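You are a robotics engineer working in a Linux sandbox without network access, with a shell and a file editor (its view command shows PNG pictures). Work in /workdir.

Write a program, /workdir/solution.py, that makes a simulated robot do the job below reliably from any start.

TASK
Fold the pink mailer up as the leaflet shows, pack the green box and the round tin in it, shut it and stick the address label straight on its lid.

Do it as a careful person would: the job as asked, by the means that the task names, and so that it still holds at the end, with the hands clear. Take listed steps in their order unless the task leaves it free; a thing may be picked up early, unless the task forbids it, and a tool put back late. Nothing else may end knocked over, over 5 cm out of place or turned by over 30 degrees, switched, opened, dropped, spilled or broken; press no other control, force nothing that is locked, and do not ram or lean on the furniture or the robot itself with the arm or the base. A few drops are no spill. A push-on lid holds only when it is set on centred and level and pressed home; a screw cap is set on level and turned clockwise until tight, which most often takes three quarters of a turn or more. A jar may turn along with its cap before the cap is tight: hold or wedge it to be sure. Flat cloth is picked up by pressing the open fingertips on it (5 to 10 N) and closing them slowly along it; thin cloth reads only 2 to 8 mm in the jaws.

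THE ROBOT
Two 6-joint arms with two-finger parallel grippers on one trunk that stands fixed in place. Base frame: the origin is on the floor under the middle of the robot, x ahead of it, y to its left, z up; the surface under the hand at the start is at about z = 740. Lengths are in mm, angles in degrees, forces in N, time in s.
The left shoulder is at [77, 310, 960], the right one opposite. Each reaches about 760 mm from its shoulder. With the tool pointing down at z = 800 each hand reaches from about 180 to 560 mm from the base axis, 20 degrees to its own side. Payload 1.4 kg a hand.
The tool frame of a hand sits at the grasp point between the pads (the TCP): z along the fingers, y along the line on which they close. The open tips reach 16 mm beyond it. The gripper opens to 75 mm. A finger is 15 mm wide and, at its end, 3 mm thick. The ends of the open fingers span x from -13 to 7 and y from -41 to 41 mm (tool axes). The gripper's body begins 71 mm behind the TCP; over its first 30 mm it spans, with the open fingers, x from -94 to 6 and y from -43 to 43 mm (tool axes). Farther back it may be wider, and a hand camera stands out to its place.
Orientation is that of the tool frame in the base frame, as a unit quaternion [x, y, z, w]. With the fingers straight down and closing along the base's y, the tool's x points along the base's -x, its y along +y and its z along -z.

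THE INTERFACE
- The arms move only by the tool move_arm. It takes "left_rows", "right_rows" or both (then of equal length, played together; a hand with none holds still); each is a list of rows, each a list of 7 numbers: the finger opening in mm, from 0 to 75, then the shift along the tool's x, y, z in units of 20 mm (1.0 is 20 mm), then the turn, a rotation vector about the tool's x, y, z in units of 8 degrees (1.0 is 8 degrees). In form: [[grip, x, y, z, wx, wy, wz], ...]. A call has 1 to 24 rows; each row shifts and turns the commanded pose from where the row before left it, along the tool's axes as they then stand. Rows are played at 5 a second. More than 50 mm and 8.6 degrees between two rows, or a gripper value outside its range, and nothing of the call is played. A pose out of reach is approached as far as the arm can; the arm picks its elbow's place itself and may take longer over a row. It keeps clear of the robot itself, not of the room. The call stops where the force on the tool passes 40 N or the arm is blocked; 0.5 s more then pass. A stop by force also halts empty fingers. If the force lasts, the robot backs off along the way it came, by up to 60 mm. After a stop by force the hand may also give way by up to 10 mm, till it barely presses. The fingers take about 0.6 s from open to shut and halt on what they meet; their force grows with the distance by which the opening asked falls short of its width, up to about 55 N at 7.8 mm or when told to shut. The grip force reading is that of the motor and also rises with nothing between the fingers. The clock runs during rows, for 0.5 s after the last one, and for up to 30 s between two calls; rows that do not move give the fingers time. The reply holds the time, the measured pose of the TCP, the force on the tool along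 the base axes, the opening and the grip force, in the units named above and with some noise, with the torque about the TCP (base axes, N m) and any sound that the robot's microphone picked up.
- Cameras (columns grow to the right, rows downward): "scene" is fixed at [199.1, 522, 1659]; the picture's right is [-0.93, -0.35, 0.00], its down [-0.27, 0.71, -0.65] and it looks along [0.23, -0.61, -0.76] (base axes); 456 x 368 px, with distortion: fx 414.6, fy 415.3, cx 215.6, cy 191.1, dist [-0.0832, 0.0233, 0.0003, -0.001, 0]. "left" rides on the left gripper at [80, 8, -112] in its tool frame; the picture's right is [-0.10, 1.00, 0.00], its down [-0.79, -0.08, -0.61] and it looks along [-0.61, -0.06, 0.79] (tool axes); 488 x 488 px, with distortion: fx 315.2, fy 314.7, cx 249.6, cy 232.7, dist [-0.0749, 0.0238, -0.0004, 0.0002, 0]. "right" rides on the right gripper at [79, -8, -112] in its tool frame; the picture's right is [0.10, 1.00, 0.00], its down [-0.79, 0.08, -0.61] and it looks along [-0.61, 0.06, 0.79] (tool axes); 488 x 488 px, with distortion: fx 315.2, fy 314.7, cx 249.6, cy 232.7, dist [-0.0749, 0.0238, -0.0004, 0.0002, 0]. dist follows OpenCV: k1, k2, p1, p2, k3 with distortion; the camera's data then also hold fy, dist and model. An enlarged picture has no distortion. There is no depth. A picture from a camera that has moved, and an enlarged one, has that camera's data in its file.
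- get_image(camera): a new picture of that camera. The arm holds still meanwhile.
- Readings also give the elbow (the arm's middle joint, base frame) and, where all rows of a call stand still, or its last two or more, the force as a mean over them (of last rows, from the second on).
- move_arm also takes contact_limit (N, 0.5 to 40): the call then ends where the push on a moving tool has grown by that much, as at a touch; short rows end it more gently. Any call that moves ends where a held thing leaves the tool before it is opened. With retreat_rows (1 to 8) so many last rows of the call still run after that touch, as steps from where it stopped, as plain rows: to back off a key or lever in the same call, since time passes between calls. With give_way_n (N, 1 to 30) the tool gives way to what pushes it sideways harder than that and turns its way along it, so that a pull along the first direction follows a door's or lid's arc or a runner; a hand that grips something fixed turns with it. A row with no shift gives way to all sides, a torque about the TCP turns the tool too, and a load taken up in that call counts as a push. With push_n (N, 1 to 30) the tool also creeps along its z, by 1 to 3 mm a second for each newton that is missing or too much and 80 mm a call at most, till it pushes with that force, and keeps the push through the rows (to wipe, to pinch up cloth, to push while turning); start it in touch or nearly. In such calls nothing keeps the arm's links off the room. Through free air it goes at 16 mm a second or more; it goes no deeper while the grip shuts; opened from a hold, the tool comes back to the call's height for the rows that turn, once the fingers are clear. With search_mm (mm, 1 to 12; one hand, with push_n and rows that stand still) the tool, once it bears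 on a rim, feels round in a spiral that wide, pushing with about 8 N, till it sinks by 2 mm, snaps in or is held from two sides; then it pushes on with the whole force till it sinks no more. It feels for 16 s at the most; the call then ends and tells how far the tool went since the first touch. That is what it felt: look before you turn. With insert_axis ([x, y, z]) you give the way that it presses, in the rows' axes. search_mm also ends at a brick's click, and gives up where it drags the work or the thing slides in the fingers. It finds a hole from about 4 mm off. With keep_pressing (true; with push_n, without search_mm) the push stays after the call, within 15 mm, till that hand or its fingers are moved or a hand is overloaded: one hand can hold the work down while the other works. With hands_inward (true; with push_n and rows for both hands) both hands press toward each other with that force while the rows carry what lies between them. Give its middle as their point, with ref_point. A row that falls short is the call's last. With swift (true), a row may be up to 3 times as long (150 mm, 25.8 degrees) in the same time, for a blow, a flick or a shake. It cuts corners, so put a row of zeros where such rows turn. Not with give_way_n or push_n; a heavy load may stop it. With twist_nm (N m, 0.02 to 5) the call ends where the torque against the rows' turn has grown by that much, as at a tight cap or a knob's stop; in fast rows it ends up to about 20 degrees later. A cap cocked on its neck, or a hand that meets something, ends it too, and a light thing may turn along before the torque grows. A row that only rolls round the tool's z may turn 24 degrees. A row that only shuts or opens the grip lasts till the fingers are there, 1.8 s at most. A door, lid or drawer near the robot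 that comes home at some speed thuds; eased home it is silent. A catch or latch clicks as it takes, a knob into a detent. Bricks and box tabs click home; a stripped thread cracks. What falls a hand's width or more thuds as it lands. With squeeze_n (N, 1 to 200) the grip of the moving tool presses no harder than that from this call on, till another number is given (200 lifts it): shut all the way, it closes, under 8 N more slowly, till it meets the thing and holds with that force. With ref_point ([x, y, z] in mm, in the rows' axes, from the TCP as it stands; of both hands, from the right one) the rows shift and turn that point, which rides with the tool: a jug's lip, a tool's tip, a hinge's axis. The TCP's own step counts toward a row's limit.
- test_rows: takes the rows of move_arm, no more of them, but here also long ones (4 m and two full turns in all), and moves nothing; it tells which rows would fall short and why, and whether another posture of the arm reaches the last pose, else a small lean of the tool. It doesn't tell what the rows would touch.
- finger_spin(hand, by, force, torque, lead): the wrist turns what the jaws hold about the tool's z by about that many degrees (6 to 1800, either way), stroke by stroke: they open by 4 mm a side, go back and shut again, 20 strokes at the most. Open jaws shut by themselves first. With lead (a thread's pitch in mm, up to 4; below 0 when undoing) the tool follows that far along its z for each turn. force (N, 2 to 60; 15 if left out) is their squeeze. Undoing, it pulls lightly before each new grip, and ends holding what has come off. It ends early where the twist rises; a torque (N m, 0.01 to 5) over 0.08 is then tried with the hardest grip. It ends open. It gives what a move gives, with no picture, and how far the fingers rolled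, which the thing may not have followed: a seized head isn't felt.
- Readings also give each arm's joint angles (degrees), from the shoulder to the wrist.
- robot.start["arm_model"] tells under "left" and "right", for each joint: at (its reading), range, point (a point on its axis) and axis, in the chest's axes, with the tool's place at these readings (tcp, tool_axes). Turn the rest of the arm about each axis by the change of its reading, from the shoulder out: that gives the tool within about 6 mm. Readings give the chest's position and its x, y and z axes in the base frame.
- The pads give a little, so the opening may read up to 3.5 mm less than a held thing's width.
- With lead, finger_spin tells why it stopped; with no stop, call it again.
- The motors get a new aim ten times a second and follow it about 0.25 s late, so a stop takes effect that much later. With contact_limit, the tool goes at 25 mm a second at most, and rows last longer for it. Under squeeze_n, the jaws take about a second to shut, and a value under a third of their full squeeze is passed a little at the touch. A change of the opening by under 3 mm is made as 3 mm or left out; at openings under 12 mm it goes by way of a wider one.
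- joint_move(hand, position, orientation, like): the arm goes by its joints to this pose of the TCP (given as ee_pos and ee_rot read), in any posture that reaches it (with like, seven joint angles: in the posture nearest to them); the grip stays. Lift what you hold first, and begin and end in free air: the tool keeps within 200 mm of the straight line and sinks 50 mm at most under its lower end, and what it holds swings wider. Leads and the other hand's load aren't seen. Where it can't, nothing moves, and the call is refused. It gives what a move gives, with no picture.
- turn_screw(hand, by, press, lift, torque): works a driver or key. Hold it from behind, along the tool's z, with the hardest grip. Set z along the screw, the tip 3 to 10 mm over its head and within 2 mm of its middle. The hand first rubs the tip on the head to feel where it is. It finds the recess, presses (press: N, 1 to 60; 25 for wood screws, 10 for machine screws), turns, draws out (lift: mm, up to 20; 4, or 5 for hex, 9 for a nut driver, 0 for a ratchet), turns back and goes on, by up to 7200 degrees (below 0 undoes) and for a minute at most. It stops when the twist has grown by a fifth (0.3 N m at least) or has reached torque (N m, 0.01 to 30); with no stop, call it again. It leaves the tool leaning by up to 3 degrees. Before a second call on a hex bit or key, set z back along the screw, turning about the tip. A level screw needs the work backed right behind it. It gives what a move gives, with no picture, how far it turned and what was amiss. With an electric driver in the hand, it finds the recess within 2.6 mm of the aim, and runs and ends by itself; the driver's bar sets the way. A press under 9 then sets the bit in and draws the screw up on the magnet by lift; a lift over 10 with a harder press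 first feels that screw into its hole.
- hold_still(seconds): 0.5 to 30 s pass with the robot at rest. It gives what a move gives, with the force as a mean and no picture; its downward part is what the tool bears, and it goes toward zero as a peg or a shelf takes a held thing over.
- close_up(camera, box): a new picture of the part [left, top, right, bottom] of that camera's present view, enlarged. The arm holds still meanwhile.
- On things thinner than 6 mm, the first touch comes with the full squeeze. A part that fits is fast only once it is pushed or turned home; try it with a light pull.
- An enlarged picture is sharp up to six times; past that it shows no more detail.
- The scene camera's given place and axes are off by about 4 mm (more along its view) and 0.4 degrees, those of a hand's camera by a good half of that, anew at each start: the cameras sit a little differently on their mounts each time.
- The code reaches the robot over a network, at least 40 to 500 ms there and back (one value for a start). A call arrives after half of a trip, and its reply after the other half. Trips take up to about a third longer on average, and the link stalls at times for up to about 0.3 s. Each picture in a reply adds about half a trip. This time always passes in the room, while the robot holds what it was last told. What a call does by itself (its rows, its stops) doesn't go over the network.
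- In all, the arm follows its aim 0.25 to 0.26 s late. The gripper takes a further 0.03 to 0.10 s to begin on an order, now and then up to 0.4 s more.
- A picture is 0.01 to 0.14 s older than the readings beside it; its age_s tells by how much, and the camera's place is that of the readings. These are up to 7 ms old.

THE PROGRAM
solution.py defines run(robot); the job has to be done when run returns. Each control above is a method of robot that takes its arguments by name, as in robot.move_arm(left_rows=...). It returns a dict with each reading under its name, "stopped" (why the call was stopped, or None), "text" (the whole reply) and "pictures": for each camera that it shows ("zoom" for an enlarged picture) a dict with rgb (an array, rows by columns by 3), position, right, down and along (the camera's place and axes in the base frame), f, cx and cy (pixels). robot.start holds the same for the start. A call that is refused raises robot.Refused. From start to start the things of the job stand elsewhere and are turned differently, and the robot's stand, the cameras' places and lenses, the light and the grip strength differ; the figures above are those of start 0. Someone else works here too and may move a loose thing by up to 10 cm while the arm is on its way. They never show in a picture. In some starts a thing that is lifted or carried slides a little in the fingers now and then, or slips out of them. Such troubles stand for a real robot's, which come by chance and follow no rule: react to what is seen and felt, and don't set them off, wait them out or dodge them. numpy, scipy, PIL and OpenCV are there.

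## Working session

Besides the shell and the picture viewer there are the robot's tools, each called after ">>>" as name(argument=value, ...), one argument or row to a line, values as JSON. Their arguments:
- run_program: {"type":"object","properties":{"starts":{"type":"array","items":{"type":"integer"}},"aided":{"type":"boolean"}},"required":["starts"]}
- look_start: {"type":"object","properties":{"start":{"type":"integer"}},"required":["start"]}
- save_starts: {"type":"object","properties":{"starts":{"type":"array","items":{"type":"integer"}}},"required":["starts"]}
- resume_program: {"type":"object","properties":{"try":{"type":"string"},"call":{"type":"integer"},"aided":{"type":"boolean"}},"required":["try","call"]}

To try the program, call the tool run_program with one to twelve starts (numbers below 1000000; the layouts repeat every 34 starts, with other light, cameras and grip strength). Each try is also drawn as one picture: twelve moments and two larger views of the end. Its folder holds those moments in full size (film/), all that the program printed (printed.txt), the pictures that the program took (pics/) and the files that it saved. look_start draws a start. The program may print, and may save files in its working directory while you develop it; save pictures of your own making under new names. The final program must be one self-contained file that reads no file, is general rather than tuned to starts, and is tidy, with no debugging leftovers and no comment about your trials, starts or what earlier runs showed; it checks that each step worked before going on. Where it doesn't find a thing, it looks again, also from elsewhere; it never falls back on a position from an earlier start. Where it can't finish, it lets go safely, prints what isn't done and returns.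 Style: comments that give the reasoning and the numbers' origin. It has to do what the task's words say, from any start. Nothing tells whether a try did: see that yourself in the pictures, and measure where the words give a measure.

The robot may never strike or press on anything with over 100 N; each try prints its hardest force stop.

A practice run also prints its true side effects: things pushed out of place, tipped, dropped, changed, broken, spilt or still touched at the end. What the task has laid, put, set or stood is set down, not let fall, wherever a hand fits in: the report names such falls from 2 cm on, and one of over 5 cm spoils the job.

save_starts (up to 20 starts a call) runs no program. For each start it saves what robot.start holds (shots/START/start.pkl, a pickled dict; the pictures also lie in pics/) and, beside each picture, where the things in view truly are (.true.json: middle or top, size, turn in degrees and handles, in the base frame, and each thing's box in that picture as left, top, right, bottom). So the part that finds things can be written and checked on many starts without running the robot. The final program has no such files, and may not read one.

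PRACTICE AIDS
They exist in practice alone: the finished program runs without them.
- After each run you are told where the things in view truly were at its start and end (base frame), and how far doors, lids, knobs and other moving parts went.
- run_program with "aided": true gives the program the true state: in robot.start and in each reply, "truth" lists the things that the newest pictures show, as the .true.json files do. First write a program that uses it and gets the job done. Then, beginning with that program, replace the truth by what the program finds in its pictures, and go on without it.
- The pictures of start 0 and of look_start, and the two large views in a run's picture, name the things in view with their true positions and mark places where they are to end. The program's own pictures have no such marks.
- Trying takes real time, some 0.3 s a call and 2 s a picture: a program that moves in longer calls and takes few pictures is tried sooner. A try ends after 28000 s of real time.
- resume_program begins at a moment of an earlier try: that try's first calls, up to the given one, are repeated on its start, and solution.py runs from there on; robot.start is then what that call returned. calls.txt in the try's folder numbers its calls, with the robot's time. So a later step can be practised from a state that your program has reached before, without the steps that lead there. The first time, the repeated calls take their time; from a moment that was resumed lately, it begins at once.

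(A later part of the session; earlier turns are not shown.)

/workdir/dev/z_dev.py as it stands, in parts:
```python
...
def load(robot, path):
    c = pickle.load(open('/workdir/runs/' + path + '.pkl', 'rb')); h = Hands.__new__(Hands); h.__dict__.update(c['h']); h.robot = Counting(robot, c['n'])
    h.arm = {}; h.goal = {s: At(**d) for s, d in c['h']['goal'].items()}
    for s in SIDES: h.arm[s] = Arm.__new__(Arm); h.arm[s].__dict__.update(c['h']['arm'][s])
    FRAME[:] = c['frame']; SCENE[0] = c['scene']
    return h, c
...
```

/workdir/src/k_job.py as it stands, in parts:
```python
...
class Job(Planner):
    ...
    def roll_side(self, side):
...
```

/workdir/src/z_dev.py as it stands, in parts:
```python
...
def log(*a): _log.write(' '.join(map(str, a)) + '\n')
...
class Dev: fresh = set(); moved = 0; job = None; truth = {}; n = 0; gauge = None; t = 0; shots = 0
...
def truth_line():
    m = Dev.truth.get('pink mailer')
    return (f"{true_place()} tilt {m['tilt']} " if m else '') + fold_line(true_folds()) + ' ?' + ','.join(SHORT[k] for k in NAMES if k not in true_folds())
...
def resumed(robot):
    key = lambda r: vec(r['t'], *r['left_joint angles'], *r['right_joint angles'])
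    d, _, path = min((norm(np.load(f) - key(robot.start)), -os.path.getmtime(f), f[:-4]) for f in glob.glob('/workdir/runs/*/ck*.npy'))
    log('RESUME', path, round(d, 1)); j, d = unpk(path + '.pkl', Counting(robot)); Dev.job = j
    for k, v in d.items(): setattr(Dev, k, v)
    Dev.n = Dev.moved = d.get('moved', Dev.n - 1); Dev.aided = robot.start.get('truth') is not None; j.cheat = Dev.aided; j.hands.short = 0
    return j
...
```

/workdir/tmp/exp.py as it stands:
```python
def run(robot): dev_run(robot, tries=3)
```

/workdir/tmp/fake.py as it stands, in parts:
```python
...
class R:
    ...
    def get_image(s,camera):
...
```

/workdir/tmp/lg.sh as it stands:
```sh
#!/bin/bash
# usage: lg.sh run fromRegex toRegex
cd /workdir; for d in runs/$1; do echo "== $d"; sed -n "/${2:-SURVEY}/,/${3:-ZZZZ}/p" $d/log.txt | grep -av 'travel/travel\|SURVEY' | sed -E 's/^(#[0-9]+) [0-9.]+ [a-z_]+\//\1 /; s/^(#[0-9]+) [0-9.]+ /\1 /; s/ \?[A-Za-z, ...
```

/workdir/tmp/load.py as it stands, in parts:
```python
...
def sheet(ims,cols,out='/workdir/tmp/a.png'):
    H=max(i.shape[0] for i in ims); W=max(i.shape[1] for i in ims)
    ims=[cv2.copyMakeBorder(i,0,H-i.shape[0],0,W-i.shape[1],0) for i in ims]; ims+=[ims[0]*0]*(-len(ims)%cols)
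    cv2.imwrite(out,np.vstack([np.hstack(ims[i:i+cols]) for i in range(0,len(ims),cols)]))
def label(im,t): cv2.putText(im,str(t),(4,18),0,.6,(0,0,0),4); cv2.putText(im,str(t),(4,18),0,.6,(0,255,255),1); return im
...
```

```bash
cd /workdir; for s in 308 316 321 325 310 336 312 315 306; do W=150 tmp/lg.sh "106*$s" ck5 ck8 | grep -a '==\|roll_side R15\|roll_side R9\|roll_side R4\|roll_side L3\|roll_side L15\|roll_side L9\|roll_side L4\|heard\|seat_tabs [RL][57]' | head -17 | cut -c1-125; done
```

```text
== runs/106_start308
#229 ===== ck5 @227 rolling wall
#238 roll_side L3 at [73 66 117.2] d [-1.8 4 -2.4] r [0.9 0.7 0.1] F [-0.8 -0.9 7.8] w 2.2 g 54 
#243 roll_side R15 at [-20.4 -67.8 68.9] d [-0.4 3 4.7] r [1.3 0.5 0.4] F [-2 -5.8 1.9] w 47.0 
#244 roll_side L3 at [54.3 66.7 119.3] d [4.5 4.7 -2 ] r [0.8 -0.4 0.1] F [2.9 0.9 6.2] w 2.2 g 54 
#245 roll_side R9 at [-16.7 -71.4 21.2] d [3.3 2.6 7.2] r [0.7 -0.8 0.1] F [1.7 2.5 2.9] w 32.1 
#246 roll_side R4 at [-15.3 -83.7 20.8] d [1.7 1.3 4.8] r [0.4 -0.8 -0.3] F [-1.8 -1.4 1.6] w 8.5 g 37 
#249 seat_tabs R7 at [-19.4 -85.6 15.5] d [-2.4 -0.6 -5.5] r [0.4 0.8 0.3] F [0.1 2.1 8.7] w 9.4 
 ! heard: click, click
#250 seat_tabs R5 at [-25.3 -87 1.7] d [-8.3 -2 -19.3] r [0.2 2.5 0.1] F [3.3 3.2 12.6] w 9.2 
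#255 ===== ck6 @253 bending the left flap
#279 ===== ck7 @277 rolling the left wall
#285 roll_side L15 at [-21.3 69.4 67.4] d [-1.3 -1.4 3.2] r [-0.9 0.4 0 ] F [-1.8 7 2.7] w 47.5 
#286 roll_side L9 at [-16.5 74.2 17.9] d [3.5 0.2 3.9] r [-0.1 -1.1 0 ] F [0.2 0.5 4 ] w 31.8 
#287 roll_side L4 at [-16.3 84.9 18.7] d [0.7 -0.1 2.7] r [0 -0.8 -0.5] F [-4.2 -0.2 1.2] w 8.4 g 54 
#290 seat_tabs L7 at [-18.4 85.3 27 ] d [-1.4 0.3 6 ] r [0.2 0.3 -0.4] F [-1.8 0.8 21.7] w 8.7 
#294 seat_tabs L5 at [-18.6 85.8 26.6] d [-1.6 0.8 5.6] r [0.3 0.3 -0.4] F [-2.1 1.1 22.8] w 8.7 
== runs/106_start316
#233 ===== ck5 @231 rolling wall
#242 roll_side L3 at [73.1 63.8 116.6] d [-1.7 1.8 -3 ] r [0.6 0.5 0.2] F [1.7 0.7 7.2] w 2.2 g 58 
#247 roll_side R15 at [-25.1 -67.6 69.7] d [-5.1 3.2 5.5] r [1.4 0.9 1.1] F [-1.5 -4.4 1 ] w 47.2 
#248 roll_side L3 at [52.4 65.9 119.2] d [2.5 3.9 -2.2] r [0.5 -0.8 0.2] F [5.4 1.1 6.7] w 2.2 g 58 
#249 roll_side R9 at [-18.2 -72.3 25.8] d [1.8 1.7 11.8] r [0.3 -0.3 0.4] F [-2.5 -0.8 4.3] w 31.9 
#250 roll_side R4 at [-18 -83.5 23.3] d [-1 1.5 7.3] r [0.3 0.1 -0.3] F [-8.5 -5.4 3.3] w 8.5 g 47 
#253 seat_tabs R7 at [-17.7 -85.4 25.9] d [-0.7 -0.4 4.9] r [0.1 -0.1 -0.1] F [-0.3 1.2 15.8] w 9.2 
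 ! heard: click, click
#254 seat_tabs R5 at [-19.7 -86.6 15.9] d [-2.7 -1.6 -5.1] r [-0.3 0.2 -0.3] F [0.9 0.1 19.8] w 9.4 
#259 ===== ck6 @257 bending the left flap
#286 ===== ck7 @284 rolling the left wall
#292 roll_side L15 at [-20.4 70.2 68.7] d [-0.4 -0.6 4.5] r [-0.8 0.2 -0.3] F [-1 4.9 1.8] w 47.0 
#293 roll_side L9 at [-13.7 73.5 19.1] d [6.3 -0.5 5.1] r [0.2 -1.1 -0.2] F [0.4 0.1 2.9] w 32.2 
#294 roll_side L4 at [-13.8 85 19 ] d [3.2 0 3 ] r [-0.1 -0.6 0.1] F [-2.3 1.4 2.3] w 8.6 g 44 
 ! heard: click, click
#297 seat_tabs L7 at [-16.9 85.1 27.1] d [0.1 0.1 6.1] r [0 -0.1 -0.2] F [-1 -0.4 16.4] w 9.2 
== runs/106_start321
#243 ===== ck5 @241 rolling wall
#252 roll_side L3 at [71.1 64.4 115 ] d [-3.8 2.4 -4.6] r [0.9 1.1 -0.3] F [-3 1.1 5.8] w 2.0 g 51 
#257 roll_side R15 at [-26.5 -66 68.5] d [-6.5 4.8 4.3] r [1.5 1.2 1 ] F [1 -3.5 1.3] w 47.2 
#258 roll_side L3 at [51.7 66.3 117.8] d [1.9 4.3 -3.6] r [1.2 -0.3 -0.1] F [5.4 3.4 4.5] w 2.0 g 51 
#259 roll_side R9 at [-16.9 -71.9 23.1] d [3.1 2.1 9.1] r [0.6 -0.8 -0.1] F [-8.3 -2.7 3.1] w 30.0 
#260 roll_side R4 at [-16.2 -82 24.3] d [0.8 3 8.3] r [0.6 -0.6 0.1] F [-4.7 -1.5 2.6] w 8.6 g 51 
 ! heard: click, click
#263 seat_tabs R7 at [-20.4 -82.8 23.1] d [-3.4 2.2 2.1] r [0.3 0.3 0.3] F [3.2 2.5 14.6] w 9.4 
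#264 roll_side R9 at [-23.9 -85 89.3] d [-0.9 0 -0.7] r [-0.1 0.1 0.1] F [1.4 0.6 -2.1] w 26.4 
#268 ===== ck6 @266 bending the left flap
#295 ===== ck7 @293 rolling the left wall
#301 roll_side L15 at [-14.7 72.2 67.3] d [5.3 1.4 3.1] r [-0.5 -0.6 0.5] F [-0.6 6.4 2.1] w 47.4 
#302 roll_side L9 at [-12.7 76 17.8] d [7.3 2 3.8] r [0.7 -1.1 0 ] F [0.7 0.7 4.3] w 31.8 
#303 roll_side L4 at [-12.1 87.6 18.7] d [4.9 2.6 2.7] r [0.9 -0.6 0 ] F [-4.1 2.3 2.6] w 8.4 g 51 
#306 seat_tabs L7 at [-16 87.2 26.5] d [1 2.2 5.5] r [0.6 0 -0.1] F [-0.6 1.3 19.6] w 8.6 
#309 seat_tabs L5 at [-19 88.3 24.6] d [-2 3.3 3.6] r [1 0.5 -0.3] F [-0.4 -0.8 22.6] w 8.6 
== runs/106_start325
#270 ===== ck5 @268 rolling wall
#279 roll_side L3 at [73 64.1 116.2] d [-1.9 2.1 -3.4] r [0.9 0.3 -0.2] F [9.2 0.3 7.6] w 2.0 g 59 
#284 roll_side R15 at [-21.6 -67.8 69 ] d [-1.6 3 4.8] r [1.3 0.1 0.7] F [-1.3 -5.4 1.6] w 47.1 
#285 roll_side L3 at [52.4 64.7 117.9] d [2.6 2.7 -3.4] r [0.9 -0.6 -0.1] F [8.9 0.6 4 ] w 2.1 g 59 
#286 roll_side R9 at [-17 -70.6 18 ] d [3 3.4 4 ] r [0.9 -0.9 -0.1] F [-0.4 -0.6 3.8] w 31.2 
#287 roll_side R4 at [-16.7 -80.9 18.8] d [0.3 4.1 2.8] r [0.4 -0.4 0.1] F [3 4.5 1.1] w 8.5 g 44 
#290 seat_tabs R7 at [-17.1 -83.3 24.2] d [-0.1 1.7 3.2] r [0.5 0 0.2] F [0.4 2.6 16.8] w 8.8 
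#292 seat_tabs R5 at [-19.7 -85.1 21.8] d [-2.7 -0.1 0.8] r [-0.1 0.3 0.4] F [-0.7 0 21.9] w 9.0 
 ! heard: click, click
#299 ===== ck6 @297 bending the left flap
#323 ===== ck7 @321 rolling the left wall
#329 roll_side L15 at [-20.6 70.5 67.8] d [-0.6 -0.3 3.6] r [-1 0 0.2] F [0.4 4.8 1.4] w 47.1 
#330 roll_side L9 at [-15.4 73.4 20.2] d [4.6 -0.6 6.2] r [0.2 -1.2 -0.1] F [-1 0.1 5 ] w 30.9 
#331 roll_side L4 at [-15.4 84.8 19 ] d [1.6 -0.2 3 ] r [-0.1 -0.3 0.2] F [-3.1 0.8 3.8] w 8.6 g 45 
 ! heard: click, click
#334 seat_tabs L7 at [-18.4 85.4 22.6] d [-1.4 0.4 1.6] r [-0.1 0.3 0.1] F [-1.3 0.6 16.1] w 9.4 
== runs/106_start310
#200 ===== ck5 @198 rolling wall
#209 roll_side L3 at [76.5 62.8 118.2] d [1.6 0.8 -1.4] r [0.1 -0.2 0.2] F [7.4 -1.2 9.3] w 2.3 g 52 
#214 roll_side R15 at [-21.4 -68.1 69.1] d [-1.4 2.7 4.9] r [1.2 0.2 0.5] F [-1.7 -4.4 -1.7] w 47.4 
#216 roll_side R9 at [-16.2 -72.7 19.8] d [3.8 1.3 5.8] r [-0.2 -0.9 0.2] F [-0.2 1 3.7] w 32.2 
#217 roll_side R4 at [-14.6 -83.9 20.1] d [2.4 1.1 4.1] r [0 -1.2 -0.5] F [-4.2 -2.1 4.7] w 8.5 g 52 
#220 seat_tabs R7 at [-18.1 -83.5 24.7] d [-1.1 1.5 3.7] r [0.1 0 0.1] F [2.6 1.1 19.8] w 8.5 
#221 seat_tabs R5 at [-20.7 -87.2 21.4] d [-3.7 -2.2 0.4] r [-0.5 0.7 0 ] F [-1 0.4 24.4] w 8.5 
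#225 seat_tabs R7 at [-18.9 -85.9 26.6] d [-1.9 -0.9 5.6] r [-0.3 0.4 0.1] F [0.4 0.1 17.9] w 8.7 
#226 seat_tabs R5 at [-23.6 -88.4 22.6] d [-6.6 -3.4 1.6] r [-0.8 1.3 0.3] F [-1.1 -0.5 26 ] w 8.7 
#231 seat_tabs R7 at [-17.9 -85.5 27.2] d [-0.9 -0.5 6.2] r [-0.2 0.4 0.1] F [-0.6 -0.2 19.5] w 8.5 
#232 seat_tabs R5 at [-22.4 -88.6 21.9] d [-5.4 -3.6 0.9] r [-0.8 1.4 0.1] F [-1.5 -0.6 26.2] w 8.5 
 ! heard: click, click
#239 ===== ck6 @237 bending the left flap
#264 ===== ck7 @262 rolling the left wall
#270 roll_side L15 at [-18.8 69.9 68.7] d [1.2 -0.9 4.6] r [-1.3 0 -0.3] F [-3.5 7.4 0.8] w 46.9 
#271 roll_side L9 at [-13 74.1 20.3] d [7 0.1 6.3] r [0 -1.4 0.4] F [2.9 -3 2.6] w 31.7 
== runs/106_start336
#305 ===== ck5 @303 rolling wall
#317 roll_side L3 at [70.1 64.2 116.4] d [-4.8 2.2 -3.2] r [0.7 1.2 0.2] F [-1.6 -1.1 7 ] w 2.0 g 50 
#322 roll_side R15 at [-23.7 -68.1 66.6] d [-3.7 2.7 2.4] r [1.2 0.7 0.6] F [-1.4 -5.6 0.6] w 47.2 
#323 roll_side L3 at [51.7 62.9 119 ] d [1.8 0.9 -2.3] r [0.6 -0.5 -0.2] F [4.4 1.3 6 ] w 2.0 g 50 
#324 roll_side R9 at [-18.4 -70.3 20.3] d [1.6 3.7 6.3] r [0.2 -0.4 0.1] F [-1.2 -2.1 2.7] w 31.5 
#325 roll_side R4 at [-17.4 -81.9 22.3] d [-0.4 3.1 6.3] r [0 -0.3 -0.4] F [-3.3 -2 3.4] w 8.5 g 50 
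 ! heard: click, click
#328 seat_tabs R7 at [-20.4 -83 23 ] d [-3.4 2 2 ] r [0.2 0.7 0.2] F [-2 -3.6 14.4] w 9.5 
#329 roll_side R9 at [-22.2 -83.2 91.6] d [0.8 1.8 1.6] r [0.3 0 -0.1] F [0.6 0.5 -2.5] w 25.5 
#333 ===== ck6 @331 bending the left flap
#360 ===== ck7 @358 rolling the left wall
#366 roll_side L15 at [-18.8 68.9 65.8] d [1.2 -1.9 1.6] r [-0.9 0.5 -0.3] F [-0.3 7.1 1.5] w 47.0 
#367 roll_side L9 at [-16.9 72.1 16.7] d [3.1 -1.9 2.7] r [0.5 -0.9 0.1] F [1.9 2.1 4.1] w 31.2 
#368 roll_side L4 at [-15 84.1 15.6] d [2 -0.9 -0.4] r [0.4 -0.8 0 ] F [-2.5 1.7 2.5] w 8.5 g 50 
#371 seat_tabs L7 at [-20.9 84.9 22.8] d [-3.9 -0.1 1.8] r [-0.1 1 0 ] F [-1.6 -0.4 18.2] w 8.8 
#372 seat_tabs L5 at [-24.4 86.6 20.5] d [-7.4 1.6 -0.5] r [0.2 1.6 -0.2] F [0 -0.8 25.7] w 8.8 
== runs/106_start312
#234 ===== ck5 @232 rolling wall
#243 roll_side L3 at [70.9 63.9 116.5] d [-3.9 1.9 -3 ] r [0.5 1 0.2] F [-1.9 3.3 6.6] w 2.1 g 57 
#248 roll_side R15 at [-20.2 -65.8 69.6] d [-0.2 5 5.4] r [1.8 0 1.1] F [-0.7 -3.6 0 ] w 47.5 
#249 roll_side L3 at [53.7 66.4 119.4] d [3.9 4.4 -1.9] r [0.5 -0.8 0.2] F [3.7 1.5 7.1] w 2.1 g 56 
#250 roll_side R9 at [-17.8 -73.4 15.6] d [2.2 0.6 1.6] r [0.2 -0.1 0.1] F [1.7 1.7 0.6] w 31.2 
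#251 roll_side R4 at [-17.2 -83.9 15.6] d [-0.2 1.1 -0.4] r [-0.2 -0.1 0.1] F [-3.1 -0.7 2.2] w 8.5 g 46 
#254 seat_tabs R7 at [-17.9 -85.2 24.4] d [-0.9 -0.2 3.4] r [-0.2 0.1 0.3] F [-1.1 2.2 17.6] w 8.5 
#255 seat_tabs R5 at [-22 -87.6 21.6] d [-5 -2.6 0.6] r [-0.7 0.9 0.3] F [-1.9 0 23.4] w 8.5 
#259 seat_tabs R7 at [-20.4 -86.8 23.4] d [-3.4 -1.8 2.4] r [-0.4 0.6 0.5] F [-1.7 -0.9 15.1] w 8.8 
#260 seat_tabs R5 at [-24.4 -89.3 14.5] d [-7.4 -4.3 -6.5] r [-1 1.5 0.5] F [1.7 2.4 17.4] w 9.0 
#264 seat_tabs R7 at [-19.8 -87.2 15.8] d [-2.8 -2.2 -5.2] r [-0.6 0.2 0.3] F [0.5 1.2 11.7] w 9.4 
#265 seat_tabs R5 at [-29.7 -88.9 2.1] d [-12.7 -3.9 -18.9] r [-0.9 2.4 0.3] F [3.4 2.5 9.6] w 9.2 
#283 roll_side L3 at [72.6 61.5 118.2] d [-2.2 -0.5 -1.4] r [0.9 0.1 -0.2] F [-3 1.6 6.1] w 2.1 g 56 
#288 roll_side R15 at [-25.7 -68.2 64 ] d [-5.7 2.6 -0.2] r [0.3 1.4 0.3] F [-0.3 -3.6 -0.8] w 47.7 
#289 roll_side L3 at [52.6 63.4 120.4] d [2.8 1.4 -0.9] r [0.6 -0.6 0.2] F [2.7 -0.4 8.2] w 2.1 g 56 
#290 roll_side R9 at [-19.4 -73.4 14.9] d [0.6 0.6 0.9] r [0.3 -0.2 0 ] F [-1.1 -0.1 1.5] w 31.9 
== runs/106_start315
#225 ===== ck5 @223 rolling wall
#237 roll_side L3 at [72.6 62.8 117.6] d [-2.3 0.8 -1.9] r [0.3 0.6 -0.2] F [-0.5 0.1 7.2] w 2.2 g 56 
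#242 roll_side R15 at [-23.7 -64.6 68.7] d [-3.7 6.2 4.5] r [1.6 0.3 1 ] F [-0.3 -3.4 1.3] w 47.3 
#243 roll_side L3 at [55.2 65.6 119.8] d [5.4 3.6 -1.6] r [0.4 -0.9 0 ] F [8 2.3 4.6] w 2.2 g 56 
#244 roll_side R9 at [-15.9 -69.7 23.5] d [4.1 4.3 9.5] r [0.5 -1.4 0.1] F [6.5 4.9 1.3] w 31.9 
#245 roll_side R4 at [-15.8 -81.7 21.5] d [1.2 3.3 5.5] r [0.1 -0.9 0.2] F [5.5 3.8 -2 ] w 8.4 g 46 
#248 seat_tabs R7 at [-15.1 -83.5 28.9] d [1.9 1.5 7.9] r [-0.1 -0.7 0.3] F [1.9 2 -0.8] w 8.1 stopped in row 7 (right hand):
#250 seat_tabs R5 at [-23.4 -85.5 20.9] d [-6.4 -0.5 -0.1] r [-0.2 1 0.7] F [-3.6 -1.6 23.6] w 8.1 
===== FAILED the mailer cannot be made out
== runs/106_start306
#201 ===== ck5 @199 rolling wall
#210 roll_side L3 at [74.1 64.1 115.8] d [-0.7 2.1 -3.7] r [0.9 0.4 0.2] F [1.3 -0.3 7.3] w 2.2 g 55 
#215 roll_side R15 at [-24.1 -66.8 66.3] d [-4.1 3.9 2.1] r [1.4 0.6 0 ] F [2.4 -5.4 -0.5] w 49.7 
#216 roll_side L3 at [52.8 66.3 117.2] d [3 4.3 -4.1] r [0.9 -0.7 -0.2] F [2.2 1.6 6.6] w 2.2 g 55 
#217 roll_side R9 at [-9.4 -80.6 28.8] d [10.6 -6.6 14.8] r [-0.8 -2.9 -3.5] F [-5.5 -3.2 11.4] w 31.5 
#234 roll_side L3 at [74.3 61.8 119 ] d [-0.6 -0.2 -0.6] r [0.3 -0.2 0.1] F [7 -3.2 9 ] w 2.2 g 55 
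#239 roll_side R15 at [-29.1 -69.1 62.8] d [-9.1 1.7 -1.4] r [1.2 1.8 -0.4] F [-0.8 -4.1 0.7] w 47.5 
#240 roll_side L3 at [51.1 64.3 120.6] d [1.3 2.3 -0.8] r [0.3 -0.4 0.1] F [5.6 -2.9 6.4] w 2.2 g 55 
#241 roll_side R9 at [-16.4 -85.5 23.1] d [3.6 -11.5 9.1] r [-1.1 -1.3 -3.7] F [-0.2 0.6 -0.5] w 31.9 stopped in row 9 (right
#242 roll_side L3 at [58.6 69.2 119.5] d [8.7 7.2 -1.9] r [1 -0.5 2.9] F [4.6 -3.2 8.4] w 2.2 g 55 
#243 roll_side R4 at [-14.4 -85.6 20.7] d [2.6 -0.6 4.7] r [-0.1 -1.7 -1.9] F [-6.7 -0.7 4.2] w 31.5 g 50 
#246 seat_tabs R7 at [-20.3 -86.4 20 ] d [-3.3 -1.4 -1 ] r [-0.1 0.1 -1.3] F [-2.4 0.2 14.2] w 31.3 
#247 seat_tabs R5 at [-24.1 -88.4 16.4] d [-7.1 -3.4 -4.6] r [-0.4 0.4 -1.6] F [-4.8 0.5 22.2] w 31.3 
#251 seat_tabs R7 at [-20.6 -87.4 19.5] d [-3.6 -2.4 -1.5] r [-0.1 -0.1 -1.6] F [-3.6 0.5 15.7] w 31.0 
#252 seat_tabs R5 at [-23.7 -87.9 16.8] d [-6.7 -2.9 -4.2] r [-0.4 0.2 -1.6] F [-2.5 2 21.7] w 31.0 
#256 seat_tabs R7 at [-21.9 -87.2 19 ] d [-4.9 -2.2 -2 ] r [0 0.3 -1.8] F [-5.4 0.5 16.5] w 30.2 
```

```bash
cd /workdir; cat src/c_model.py
```

```text
# ---------------------------------------------------------------------------- the mailer
# Its own axes: u runs towards the lid, v to the left, z up, from the table under the base's middle.

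CARD = 2.8  # thickness of the board


class Panel:
    """A convex piece of the flat blank, hinged to its parent along a line through `hinge`."""

    def __init__(self, parent, hinge, out, outline):
        self.parent, self.hinge, self.out = parent, vec(*hinge, CARD / 2), vec(*out, 0)
        self.axis = cross(self.out, UP)
        corners = np.c_[outline, np.full(len(outline), CARD / 2)]
        if cross(corners, np.roll(corners, -1, 0))[:, 2].sum() < 0:
            corners = corners[::-1]
        sides = np.roll(corners, -1, 0) - corners
        self.corners, self.normals = corners, unit(cross(sides, UP))
        self.offsets = (corners * self.normals).sum(1)
        steps = [(k, (np.arange(n) + 0.5) / n) for k, n in enumerate(np.round(norm(sides) / 6).astype(int)) if n]
        self.rim = np.vstack([corners[k] + np.outer(f, sides[k]) for k, f in steps])
        self.rim_normals = np.vstack([np.tile(self.normals[k], (len(f), 1)) for k, f in steps])
        face = grid(np.arange(-108, 270, 18), np.arange(-207, 210, 18), [CARD / 2])
        self.face = face[self.beside(face) < -2]

    def beside(self, points):
        """How far points of the flat blank lie outside this panel."""
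        return (points @ self.normals.T - self.offsets).max(-1)


def blank():
    """The panels, measured on pictures of the flat blank."""
    def both(half):
        return half + [(u, -v) for u, v in half[::-1]]

    rounding = [(250 + 18.5 * cosd(a), 54 + 18.5 * sind(a)) for a in np.linspace(90, 0, 5)]
    panels = {
        "base": Panel(None, (0, 0), (1, 0), both([(-54, 88.3), (54, 88.3)])),
        "front": Panel("base", (-54, 0), (-1, 0), both([(-111.5, 85.3), (-54, 85.3)])),
        "back": Panel("base", (54, 0), (1, 0), both([(54, 85.3), (111.8, 85.3)])),
        "lid": Panel("back", (112, 0), (1, 0), both([(112, 77.5), (216, 77.5)])),
        "tuck": Panel("lid", (216, 0), (1, 0), both([(216, 72.5)] + rounding)),
    }
    ear = [(57, 85.3), (57, 131), (61, 135), (94.5, 135), (108.5, 110.3), (110.3, 85.3)]
    wing = [(114, 77.5), (119, 92), (126, 102), (136, 110.5), (159, 126), (193, 126), (209, 77.5)]
    for side, s in SIGN.items():
        for name, parent, crease, outline in (
                ("front ear", "front", 85, [(-u, v) for u, v in ear]),
                ("back ear", "back", 85, ear),
                ("wing", "lid", 77, wing),
                ("outer", "base", 88.3, [(-55.5, 88.3), (-55.5, 146.3), (55.5, 146.3), (55.5, 88.3)]),
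                ("top", side + " outer", 146.3, [(-51.2, 146.3), (-51, 153.1), (51, 153.1), (51.2, 146.3)]),
                ("inner", side + " top", 153.1, [(-51, 153.1), (-48.4, 209.4), (48.4, 209.4), (51, 153.1)])):
            panels[f"{side} {name}"] = Panel(parent, (0, s * crease), (0, s), [(u, s * v) for u, v in outline])
    for name, panel in panels.items():
        # A rim point is on a cut edge unless the panel's parent or child goes on from there.
        kin = [p for n, p in panels.items() if n == panel.parent or p.parent == name]
        panel.cut = np.min([p.beside(panel.rim + panel.rim_normals) for p in kin], 0) > 0
        panel.line = [name] + (panels[panel.parent].line if panel.parent else [])
    return panels


def padded(kind):
    """The panels' corners, normals or offsets in one array; those with fewer corners repeat some."""
    return np.array([getattr(panel, kind)[np.arange(12).clip(0, len(panel.corners) - 1)] for panel in PANELS.values()])


PANELS = blank()
CORNERS, NORMALS, OFFSETS = (padded(kind) for kind in ("corners", "normals", "offsets"))
RIM, RIM_NORMALS, CUT = (np.concatenate([getattr(panel, kind) for panel in PANELS.values()]) for kind in ("rim", "rim_normals", "cut"))
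OWNER = np.repeat(np.arange(len(PANELS)), [len(panel.rim) for panel in PANELS.values()])


class Mailer:
    """Where the mailer's base lies, and how far each crease is folded (degrees from flat)."""

    def __init__(self, origin, R, folds=None):
        self.origin, self.R = np.array(origin, float), R
        self.folds = {name: 0.0 for name in PANELS} | (folds or {})
        self.yaw = atand(R[1, 0], R[0, 0])
        # For each panel (R, t), which take a point of the flat blank to where it now is.
        self.frames = {}
        creases = turn([panel.axis * self.folds[name] for name, panel in PANELS.items()])
        for (name, panel), crease in zip(PANELS.items(), creases):
            Q, t = self.frames.get(panel.parent, (R, self.origin))
            self.frames[name] = Q @ crease, t + (Q - Q @ crease) @ panel.hinge
        self.turns, self.shifts = (np.array(part) for part in zip(*self.frames.values()))

    def folded(self, folds):
        return Mailer(self.origin, self.R, self.folds | folds)

    def placed(self, x, y, yaw):
        return Mailer((x, y, TABLE), rz(yaw), self.folds)

    @property
    def place(self):
        return vec(*self.origin[:2], self.yaw)

    def at(self, *point):
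        return self.origin + self.R @ point

    def spot(self, name, u, v):
        """Where this point of the flat blank now is."""
        R, t = self.frames[name]
        return R @ [u, v, CARD / 2] + t

    def points(self, kind):
        """All the panels' rim or face points."""
        return np.vstack([getattr(PANELS[name], kind) @ R.T + t for name, (R, t) in self.frames.items()])

    def gap(self, spheres):
        gaps = []
        for name, (R, t) in self.frames.items():
            p = (spheres[..., :3] - t) @ R
            gaps.append(np.hypot(np.maximum(PANELS[name].beside(p), 0), p[..., 2] - CARD / 2) - spheres[..., 3])
        return np.min(gaps, 0).min(-1) - CARD / 2

    def hits(self, eye, points):
        """For each panel and point: how far before the point the ray from the eye meets the panel
        (below 0: behind the point; NaN: it misses)."""
        start, way = (eye - self.shifts)[:, None] @ self.turns, (points - eye) @ self.turns
        share = (CARD / 2 + np.sign(start[..., 2]) * CARD / 2 - start[..., 2]) / (way[..., 2] + 1e-9)
        inside = (NORMALS @ inverse(start + share[..., None] * way) < OFFSETS[..., None]).all(1) & (share > 0)
        return np.where(inside, (1 - share) * norm(points - eye), np.nan)

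    def edges(self, eye):
        """Where pink ends, seen from the eye: along the silhouette, and on both sides of a cut edge,
        whose flutes are cream. Gives points, ways out of the pink, and each one's panel number."""
        R = self.turns[OWNER]
        rim, out, face = apply(R, RIM) + self.shifts[OWNER], apply(R, RIM_NORMALS), R[..., 2]
        sight = unit(eye - rim)
        facing = (face * sight).sum(1)
        near = rim + face * np.sign(facing)[:, None] * CARD / 2
        far = 2 * rim - near
        across = unit(cross(cross(face, out), sight))
        across *= np.sign((across * out).sum(1))[:, None]
        others = np.arange(len(PANELS))[:, None] != OWNER
        shown = ~((self.hits(eye, near) > 2) & others).any(0) & (np.abs(facing) > np.where(CUT, 0.2, 0.02))
        cream = CUT & ((out * sight).sum(1) > 0.45)
        beyond = np.where(others, self.hits(eye, np.where(cream[:, None], far, near) + 2.5 * across), np.nan)
        backed, covered = np.isfinite(beyond).any(0), (beyond > -2.5).any(0)
        first, second = shown & (cream | ~backed) & ~covered, shown & cream & backed & ~covered
        return np.vstack([near[first], far[second]]), np.vstack([across[first], -across[second]]), np.r_[OWNER[first], OWNER[second]]
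```

```bash
cd /workdir; ls runs/106_start312 | grep -v '^look\|^ck' | tr '\n' ' '; echo; ls runs/106_start312/film | tr '\n' ' '; W=170 tmp/lg.sh "106*312" ck5 ck6 | sed -n '42,110p' | grep -a 'seat_tabs R[57]\|LOOK r\|roll_side'; sed -n 1,170p src/i_worker.py
```

```text
calls.txt film film.png lags.pkl log.txt pics printed.txt solution.py v069.jpg v076.jpg v078.jpg v088.jpg v094.jpg v107.jpg v111.jpg v116.jpg v118.jpg v121.jpg 
00_0s.png 01_49s.png 02_103s.png 03_143s.png 04_190s.png 05_262s.png 06_329s.png 07_369s.png 08_401s.png 09_468s.png 10_558s.png 11_602s.png #289 roll_side L3 at [52.6 63.4 120.4] d [2.8 1.4 -0.9] r [0.6 -0.6 0.2] F [2.7 -0.4 8.2] w 2.1 g 56 
#290 roll_side R9 at [-19.4 -73.4 14.9] d [0.6 0.6 0.9] r [0.3 -0.2 0 ] F [-1.1 -0.1 1.5] w 31.9 
#291 roll_side R4 at [-19.3 -84.8 14.9] d [-2.3 0.2 -1.1] r [-0.1 0.4 0.2] F [-3.4 -0.5 1.3] w 8.3 g 47 
#294 seat_tabs R7 at [-19.3 -84.1 18.8] d [-2.3 0.9 -2.2] r [-0.2 0.6 0.3] F [2.1 1.8 9.7] w 9.0 
#295 seat_tabs R5 at [-23.3 -86.2 8.1] d [-6.3 -1.2 -12.9] r [-0.6 1.4 0.1] F [3.3 2.6 11 ] w 9.1 
#299 seat_tabs R7 at [-16.9 -84.7 25.9] d [0.1 0.3 4.9] r [-0.1 0 0.4] F [-1.1 0.7 15.4] w 8.8 
#300 seat_tabs R5 at [-19.6 -86 15 ] d [-2.6 -1 -6 ] r [-0.5 0.7 0.5] F [-0.6 0.5 17.8] w 9.2 
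#305 seat_tabs R7 at [-18.8 -85.4 20.6] d [-1.8 -0.4 -0.4] r [-0.3 0.6 0.3] F [0.7 1.6 12.7] w 9.0 
#306 seat_tabs R5 at [-16 -85.4 19.6] d [1 -0.4 -1.4] r [-0.2 -0.5 0.4] F [0 1.4 0.1] w 8.3 stopped in row 4 (right hand): the held thing left the tool; the commanded pos
#309 roll_side R5 at [-28.5 -84.3 87.5] d [-5.5 0.7 -2.5] r [0.5 1.6 -0.1] F [-0.8 -1.1 -2.2] w 26.5 
#314 LOOK r sup 0.84 err [0 -1 0] {Ri: -13} moved [-1 2 1] true [367.8 -27.5 6.6] tilt 0 F=81 B=82 lid=1 tuck=-1 Lfe=89 Lbe=99 Lw=9 Ri=70 | 0.2s
#327 roll_side L3 at [72.3 62.8 117.8] d [-2.6 0.8 -1.8] r [0.7 0.2 0 ] F [-2 0.5 5.8] w 2.1 g 56 
#330 LOOK r sup 0.83 err [2 0 1] {Rw: 6} moved [-2 2 0] true [367.8 -26.5 6.6] tilt 0 F=81 B=79 lid=1 tuck=-1 Lfe=89 Lbe=99 Lw=5 | 1.0s
#332 roll_side R15 at [-21.6 -68.3 65.8] d [-1.6 2.5 1.6] r [0.5 0.4 0.5] F [0.1 -3.4 -0.9] w 47.1 
#333 roll_side L3 at [51.7 63.4 119.9] d [1.9 1.4 -1.5] r [0.4 -0.5 -0.1] F [3.3 -0.8 6.8] w 2.1 g 56 
#334 roll_side R9 at [-18.8 -74.1 15.8] d [1.2 -0.1 1.8] r [0 -0.2 0.2] F [2.8 3.9 -0.5] w 31.9 
#335 roll_side R4 at [-19.6 -84.5 16 ] d [-2.6 0.5 0 ] r [0 0.7 0.5] F [-3.1 0 0.7] w 8.3 g 48 
#338 seat_tabs R7 at [-19.9 -85.2 16.4] d [-2.9 -0.2 -4.6] r [-0.2 0.7 0.6] F [-0.4 0 8.5] w 9.2 
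#339 seat_tabs R5 at [-27.1 -86.4 3.2] d [-10.1 -1.4 -17.8] r [-0.3 2.1 0.4] F [2.7 0.5 7.7] w 9.2 
#343 seat_tabs R7 at [-17 -84.7 24.3] d [0 0.3 3.3] r [-0.1 -0.1 0.5] F [0.4 1.6 13.3] w 8.8 
#344 seat_tabs R5 at [-21.8 -86.8 13.5] d [-4.8 -1.8 -7.5] r [-0.5 0.9 0.5] F [3.1 1.4 14.5] w 9.0 
#348 seat_tabs R7 at [-22.9 -85.5 14.2] d [-5.9 -0.5 -6.8] r [-0.2 1 0.6] F [2.6 1.4 5.8] w 9.2 
#349 seat_tabs R5 at [-32.8 -87 2 ] d [-15.8 -2 -19 ] r [-0.5 3.1 0.4] F [3.6 3.4 7.4] w 9.2 
#351 roll_side R5 at [-21.5 -84.4 92.4] d [1.5 0.6 2.4] r [0.4 -0.6 0.1] F [1.8 0.9 -1.5] w 26.3 
#355 LOOK r sup 0.86 err [1 -1 0] {Ri: -16} moved [-4 2 1] true [365.8 -24.5 8.6] tilt 0 F=81 B=82 lid=1 tuck=-1 Lfe=89 Lbe=99 Lw=9 Ri=71 | 0.2s


# ---------------------------------------------------------------------------- getting about

def mirrored(side, az, pitch=0.0, lean=0.0):
    """held() for the left hand, or its mirror image for the right."""
    return held(SIGN[side] * az, pitch, SIGN[side] * lean)


def shortfall(value, wanted):
    return np.maximum(wanted - value, 0)


class Worker:
    """The hands, with what is known of the mailer and the bench, and safe ways to move them."""

    def __init__(self, robot):
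        self.hands, self.mailer = Hands(robot), None
        self.bench = Bench(np.full(len(Bench.CELLS), 90.0))
        self.load = {side: np.zeros((0, 4)) for side in SIDES}  # spheres of what a hand holds, in its axes

    def gaps(self, side, q, grip):
        """An arm's gaps to the table, the stand, the other arm, the bench's things and the mailer."""
        chain = self.hands.arm[side].real(q)
        spheres = np.concatenate([arm_at(chain, grip), carried(self.load[side], *chain[:2])], 1)
        return np.stack([(spheres[..., 2] - spheres[..., 3]).min(1) - TABLE,
                         body_gap(self.hands.arm[side].chain(q)),
                         sphere_gap(spheres, self.hands.spheres(OTHER[side])) - 10,
                         self.bench.gap(spheres),
                         self.mailer.gap(spheres) if self.mailer else np.full(len(q), 99)], 1)

    def play(self, tracks, **options):
        """Plays tracks to their end. Card that springs out of the jaws stops a call like a thing that is
        lost; then both hands take their ways up again, and the pictures tell later what came of it.
        A hand that is stopped as blocked while it presses on purpose goes on more gently."""
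        hands = self.hands
        for _ in range(4):
            ways = {side: tracks[side].way if side in tracks else [hands.goal[side]] for side in SIDES}
            left, why = hands.play(tracks, **options)
            if not why:
                for side in tracks:
                    if not hands.goal[side].push.any() and not hands.short and self.gaps(side, hands.joints(side)[None], [hands.width(side)]).min() > 3:
                        hands.retrim(side)
                return
            if "blocked" in why and any(norm(track.way[-1].push) > 12 for track in tracks.values()):
                ways |= {side: [at.but(push=0.75 * at.push, twist=0.75 * at.twist) for at in ways[side]] for side in tracks}
            elif "left the tool" not in why:
                break
            done = max(len(track.way) for track in tracks.values()) - left
            tracks = {side: hands.track(side, way[min(done, len(way) - 1):], 200) for side, way in ways.items()}
        raise Failed(why)

    def go(self, side, way, speed=120, **options):
        self.play({side: self.hands.track(side, way, speed)}, **options)

    def haul(self, side, at, speed, within):
        """Goes to a point against friction. What the soft arm falls short by is added to its aim."""
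        lead = np.zeros(3)
        for _ in range(4):
            self.go(side, [at.but(tip=at.tip + lead)], speed)
            miss = (at.tip - self.hands.pose(side)[0]) * [1, 1, 0]
            if norm(miss) < within:
                break
            lead += miss * min(1, 15 / norm(miss))

    def travel(self, side, goal):
        """Takes a hand through free air, by its joints: directly, or by a detour if that is clearer."""
        hands, arm, start = self.hands, self.hands.arm[side], self.hands.goal[side]
        best = None
        for x, y, z in ((0, 0, 0), (0, 0, 50), (0, 60, 40), (0, 0, 120), (0, 130, 70), (50, 60, 100), (-60, 60, 110),
                        (0, 70, 190), (0, 200, 140), (60, 0, 200), (-100, 0, 80), (-120, 60, 150), (-150, 160, 120)):
            detour = [start.off(x, SIGN[side] * y, z), goal.off(x, SIGN[side] * y, z)]
            for vias in ([detour[:1], detour[1:], detour] if z else [[]]):
                way = [start] + vias + [goal]
                corners = arm.solve(stack(way, "tip"), stack(way, "R"))
                if vias and arm.margin(corners[1:-1]).min() < 2:
                    continue
                # A row takes at most 45 mm, or 11 degrees of a joint.
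                steps = np.maximum(norm(np.diff(stack(way, "tip"), axis=0)) / 45, np.abs(np.diff(corners, axis=0)).max(1) / 11)
                marks = np.r_[0, np.cumsum(np.ceil(steps + 1e-3))]
                rows = np.arange(marks[-1] + 1)
                q = np.stack([np.interp(rows, marks, joint) for joint in corners.T], 1)
                grip = np.interp(rows, [0, marks[-1]], [start.grip, goal.grip])
                # 25 mm all round, but near its ends no more than they have.
                gaps = self.gaps(side, q, grip)
                wanted = np.minimum(np.minimum(gaps[0] + 5 * rows[:, None], gaps[-1] + 5 * rows[::-1, None]) - 3, 25)
                lack = shortfall(gaps, wanted).max()
                if best is None or len(rows) + 1.5 * lack < best[0]:
                    best = len(rows) + 1.5 * lack, lack, q[1:], grip[1:], shortfall(gaps, np.minimum(wanted, 0)).max()
            if best[1] < 4:
                break
        _, _, q, grip, clash = best
        if clash > 5 or arm.margin(q[-1]) < -8:
            raise Failed(f"the {side} hand has no free way to {np.round(goal.tip)}")
        p, R = arm.real(q)[:2]
        self.play({side: Track(arm, [At(*pose) for pose in zip(p + TIP * R[..., 2], R, grip)][:-1] + [goal.off()], q)})
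        if side in hands.adrift:
            hands.anchor(side)

    def face(self, side, target, az, pitch, lean=0, distance=340):
        """Takes a hand to a free pose, as near to this one as may be, from which its camera sees the
        target. The gripper fills the picture's lower part, so the aim is 24 degrees off the tool's axis."""
        k = grid([0, -20, 20], [1, 0.6, 0.2], [1, 0.85, 1.2], [0, -60, 60], [0, 60, 120])
        R = mirrored(side, az + k[:, 0], pitch * k[:, 1], lean * k[:, 1])
        tips = target + np.c_[k[:, 3], SIGN[side] * k[:, 4], 0 * k[:, 4]]
        tips -= apply(R, vec(80, 0, -112 - TIP) + np.outer(distance * k[:, 2], [-0.41, 0, 0.91]))
        q = self.hands.arm[side].solve(tips, R)
        cost = np.abs(k - k[0]) @ [0.15, 10, 15, 0.06, 0.06] + 3 * shortfall(self.hands.arm[side].margin(q), 8)
        near = cost.argsort()[:60]
        lack = shortfall(self.gaps(side, q[near], np.full(len(near), 75.0)), 25).sum(1)
        best = near[(cost[near] + 2 * lack).argmin()]
        with suppress(Failed):  # the view from where the hand gets to may still serve
            self.travel(side, At(tips[best], R[best], 75))

    def park(self, side):
        self.travel(side, At((270, 390 * SIGN[side], TABLE + 220), mirrored(side, 180, 8), 75))

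    def find_blank(self):
        """Looks for the flat blank all over the bench with both hands' cameras, if need be from
        several places. Gives the sights that show it."""
        places = grid(np.arange(170, 500, 22), np.arange(-220, 240, 22), np.arange(-56, 57, 8))
        for x, y, az in ((300, 210, 105), (240, 230, 135), (370, 230, 95), (300, 330, 95)):
            for side in sorted(SIDES, key=lambda side: SIGN[side] * self.hands.goal[side].tip[1]):
                self.travel(side, At((x, SIGN[side] * y, TABLE + 230), mirrored(side, az, 10), 75))
            views = [self.hands.view(side) for side in SIDES]
            for view in views:
                self.mailer = search([view], Mailer((0, 0, TABLE), np.eye(3)), places)
                if self.sight(view)[1].support > 0.7:
                    return [self.sight(view) for view in views]
        raise Failed("the flat mailer is nowhere to be seen")

    def sight(self, view):
        """A hand's view with the flat blank fitted to it, free in all six ways."""
        guess = search([view], self.mailer, around(self.mailer.place, 40, 8, 6, 3))
        return view, fit([view], guess, free=(25, 25, 25, 5, 5, 5), gates=(20, 16, 12, 9, 6, 4, 3, 2, 1.5))

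    def settle(self, sights):
        """Calibrates the arms with these sights, and fits the blank to each of them anew."""
        place, misfits = calibrate(self.hands.arm, [s for s in sights if s[1].support > 0.6], self.mailer.place)
        self.mailer = self.mailer.placed(*place)
        for k, (view, _) in enumerate(sights):
            view.eye, view.R = self.hands.arm[view.side].camera(view.joints, view.mount)
            sights[k] = view, fit([view], self.mailer, free=(25, 25, 25, 5, 5, 5))
        for side in SIDES:
            self.hands.goal[side] = At(*self.hands.pose(side), self.hands.goal[side].grip)
        return misfits

    def learn_arms(self):
        """The hands lie degrees off from where the motors read them. The flat blank is a pattern of known
        size, so views of it from postures like those of the work tell the joints' errors."""
        hands, sights = self.hands, self.find_blank()
        self.settle(sights)
        self.bench = Bench(90 + 2 * ((Bench.CELLS - self.mailer.at(270, 0, 0)) @ self.mailer.R[:, 0]).clip(0))

        def watch(sides):
            for side in sides:
                self.face(side, self.mailer.at(30, 60 * SIGN[side], 0), 115, 18, distance=380)

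        for side in SIDES:
            self.park(OTHER[side])
            for pose in ((90, 32, -28), (100, 3, -35), (60, 12, 5), (90, 32, 35), (100, 0, 45), (135, 10, 15),
                         (180, 8, 30), (185, 22, 0), (180, 12, -42)):
                self.face(side, self.mailer.at(45, 0, 0), *pose)
                sights.append(self.sight(hands.view(side)))
            self.settle(sights)
        self.park("right")
        watch(SIDES)
        sights += [self.sight(hands.view(side)) for side in SIDES]
        self.settle(sights)
        return sights, self.settle(sights)
```

```bash
cd /workdir; cat tmp/load.py | head -40; grep -a '' runs/106_start312/calls.txt | sed -n '246,258p'; python3 - <<'E'
exec(open('tmp/load.py').read())
import pickle,glob
ims=[]
for f in ['runs/106_start312/look0271.pkl','runs/106_start312/look0279.pkl','runs/106_start306/look0222.pkl','runs/106_start306/look0230.pkl','runs/106_start339/look0228.pkl','runs/106_start315/look0233.pkl']:
    r=pickle.load(open(f,'rb')); im=cv2.imdecode(r['views'][0]['rgb'],1)[...,::-1].copy()
    ims.append(label(im,f[9:]))
sheet(ims,3)
E
```

```text
import glob,pickle,time,json,sys
for _f in sorted(glob.glob('/workdir/src/[a-y]_*.py')): exec(compile(open(_f).read(),_f,'exec'))
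np.set_printoptions(precision=2,suppress=True,linewidth=220)
def truth0(n):
    T={}
    for cc in ['scene','left','right']:
        for t in json.load(open(f'/workdir/shots/{n%34}/pics/000_{cc}.true.json'))['things']: T[t['name']]=t
    return T
def draw(view,m,size=None):
    im=view.rgb[...,::-1].copy(); S=2; im=cv2.resize(im,None,fx=S,fy=S,interpolation=cv2.INTER_CUBIC)
    for p in view.contour()[0]: 
        x,y=np.round((p+.5)*S-.5).astype(int)
        if 0<=y<im.shape[0] and 0<=x<im.shape[1]: im[y,x]=(0,255,255)
    if m is not None:
        P,W,_=m.edges(view.eye); k=view.sees(P)
        for p,kk in zip(view.project(P),k): cv2.circle(im,np.round((p+.5)*S-.5).astype(int).tolist(),2,(0,160,0) if kk else (255,0,0),-1)
    return im if size is None else cv2.resize(im,(size,size*im.shape[0]//im.shape[1]),interpolation=cv2.INTER_AREA)
def sheet(ims,cols,out='/workdir/tmp/a.png'):
    H=max(i.shape[0] for i in ims); W=max(i.shape[1] for i in ims)
    ims=[cv2.copyMakeBorder(i,0,H-i.shape[0],0,W-i.shape[1],0) for i in ims]; ims+=[ims[0]*0]*(-len(ims)%cols)
    cv2.imwrite(out,np.vstack([np.hstack(ims[i:i+cols]) for i in range(0,len(ims),cols)]))
def label(im,t): cv2.putText(im,str(t),(4,18),0,.6,(0,0,0),4); cv2.putText(im,str(t),(4,18),0,.6,(0,255,255),1); return im
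def unslim(d):
    if d['rgb'].ndim<3: d=dict(d,rgb=cv2.imdecode(d['rgb'],1))
    v=View(dict(rgb=d['rgb'],position=d['eye'],right=d['R'][:,0],down=d['R'][:,1],along=d['R'][:,2],f=d['focal'][0],fy=d['focal'][1],cx=d['middle'][0],cy=d['middle'][1],dist=d['dist']),d['robot'])
    for k in ('side','joints','mount'):
        if k in d: setattr(v,k,d[k])
    return v
def dataset(r):
    D=pickle.load(open(f'/workdir/runs/{r}/data.pkl','rb')); n=int(r.split('start')[1]); T=truth0(n); t=T['pink mailer']
    a=vec(*t['centre'][:2],t['yaw']+90); b=D['place']; G={}
    for k,v in T.items():
        if "centre" not in v: continue
        G[k]=vec(*(rz(b[2]-a[2])[:2,:2]@(vec(*v['centre'][:2])-a[:2])+b[:2]),v['centre'][2],v.get('yaw',0)+b[2]-a[2])
    return D,Mailer((0,0,TABLE),np.eye(3)).placed(*b),G
246 410.8 s get_image
247 412.4 s move_arm
248 416.6 s move_arm
249 417.8 s move_arm
250 420.3 s move_arm
251 421.7 s move_arm
252 422.7 s move_arm
253 424.3 s move_arm
254 426.3 s move_arm
255 427.9 s move_arm
256 430.1 s move_arm
257 431.3 s move_arm
258 432.9 s move_arm
```

View /workdir/tmp/a.png

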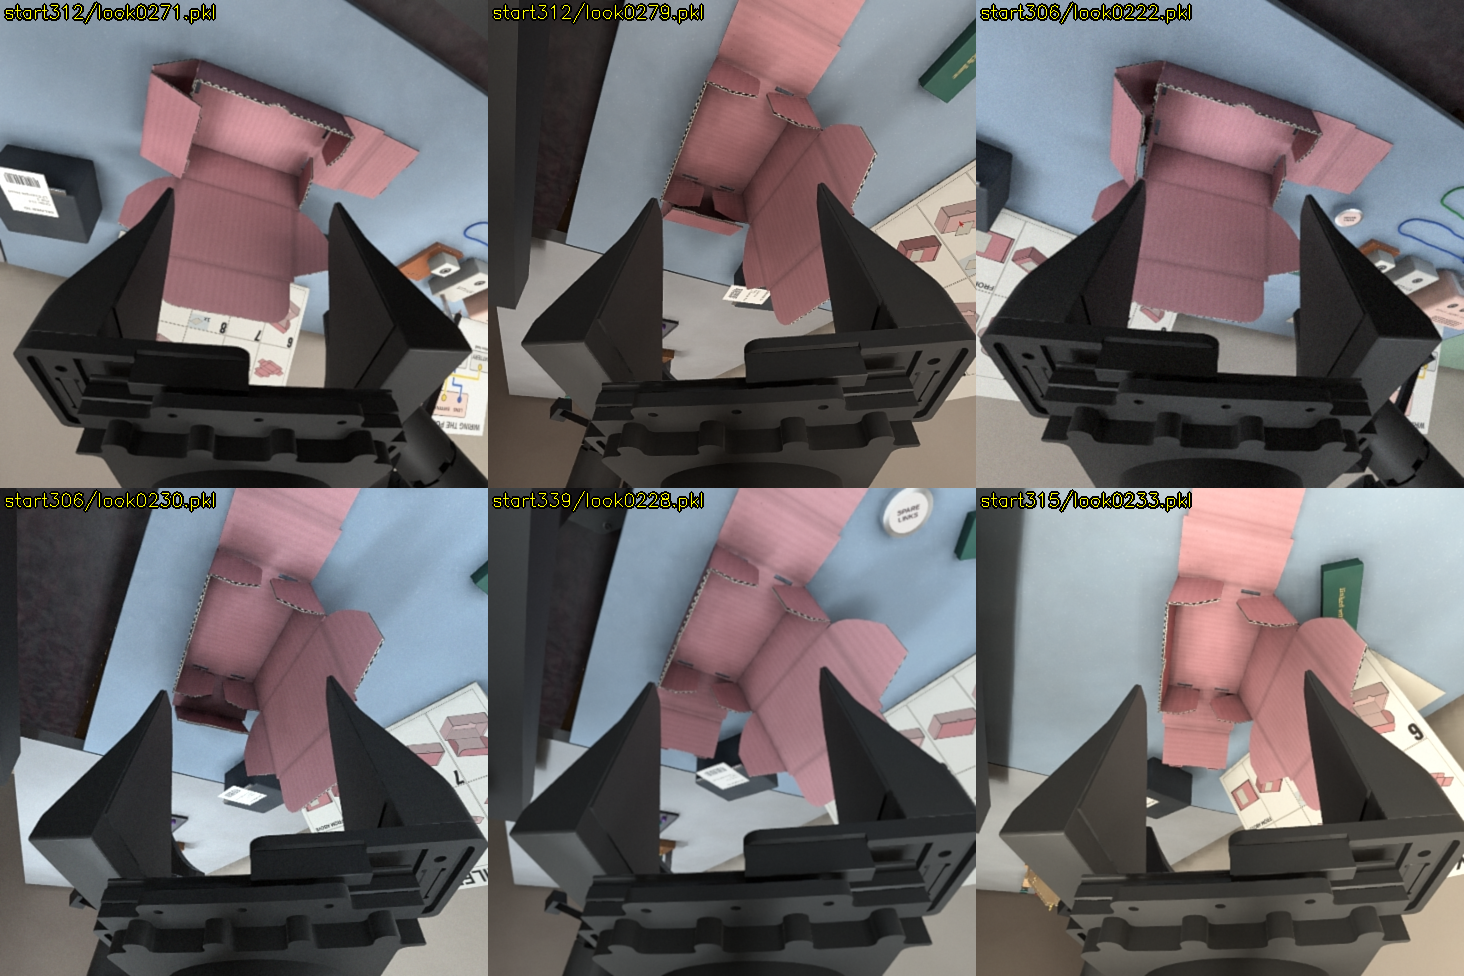

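```bash
cd /workdir; cat mk.sh; cat > tmp/e.py <<'E'
def run(robot):
    j = resumed(robot); j.cheat = False
    def tl(tag):
        j.hands.robot.get_image(camera='scene'); a = set(Dev.fresh); j.hands.robot.get_image(camera='right'); j.hands.robot.get_image(camera='left')
        log('   >>', tag, truth_line())
    old = j.move
    def mv(side, way, *a, **k):
        old(side, way, *a, **k)
        if j.holds['right'] == 'wall' and (side == 'left' or way[-1].grip < 12): tl('')
    j.move = mv
    j.roll_side('right')
E
cat tmp/e.py | ./mk.sh; grep -a 'ck5' runs/106_start{312,310}/log.txt
```

```text
#!/bin/bash
# usage: mk.sh < experiment   : solution.py = src + dev aids + experiment
cd /workdir; cat > tmp/exp.py; cat src/[a-y]_*.py src/z_dev.py tmp/exp.py > solution.py; python3 -m py_compile solution.py
runs/106_start312/log.txt:#234 393.4 ===== ck5 @232 rolling the right wall
runs/106_start310/log.txt:#200 310.1 ===== ck5 @198 rolling the right wall
```

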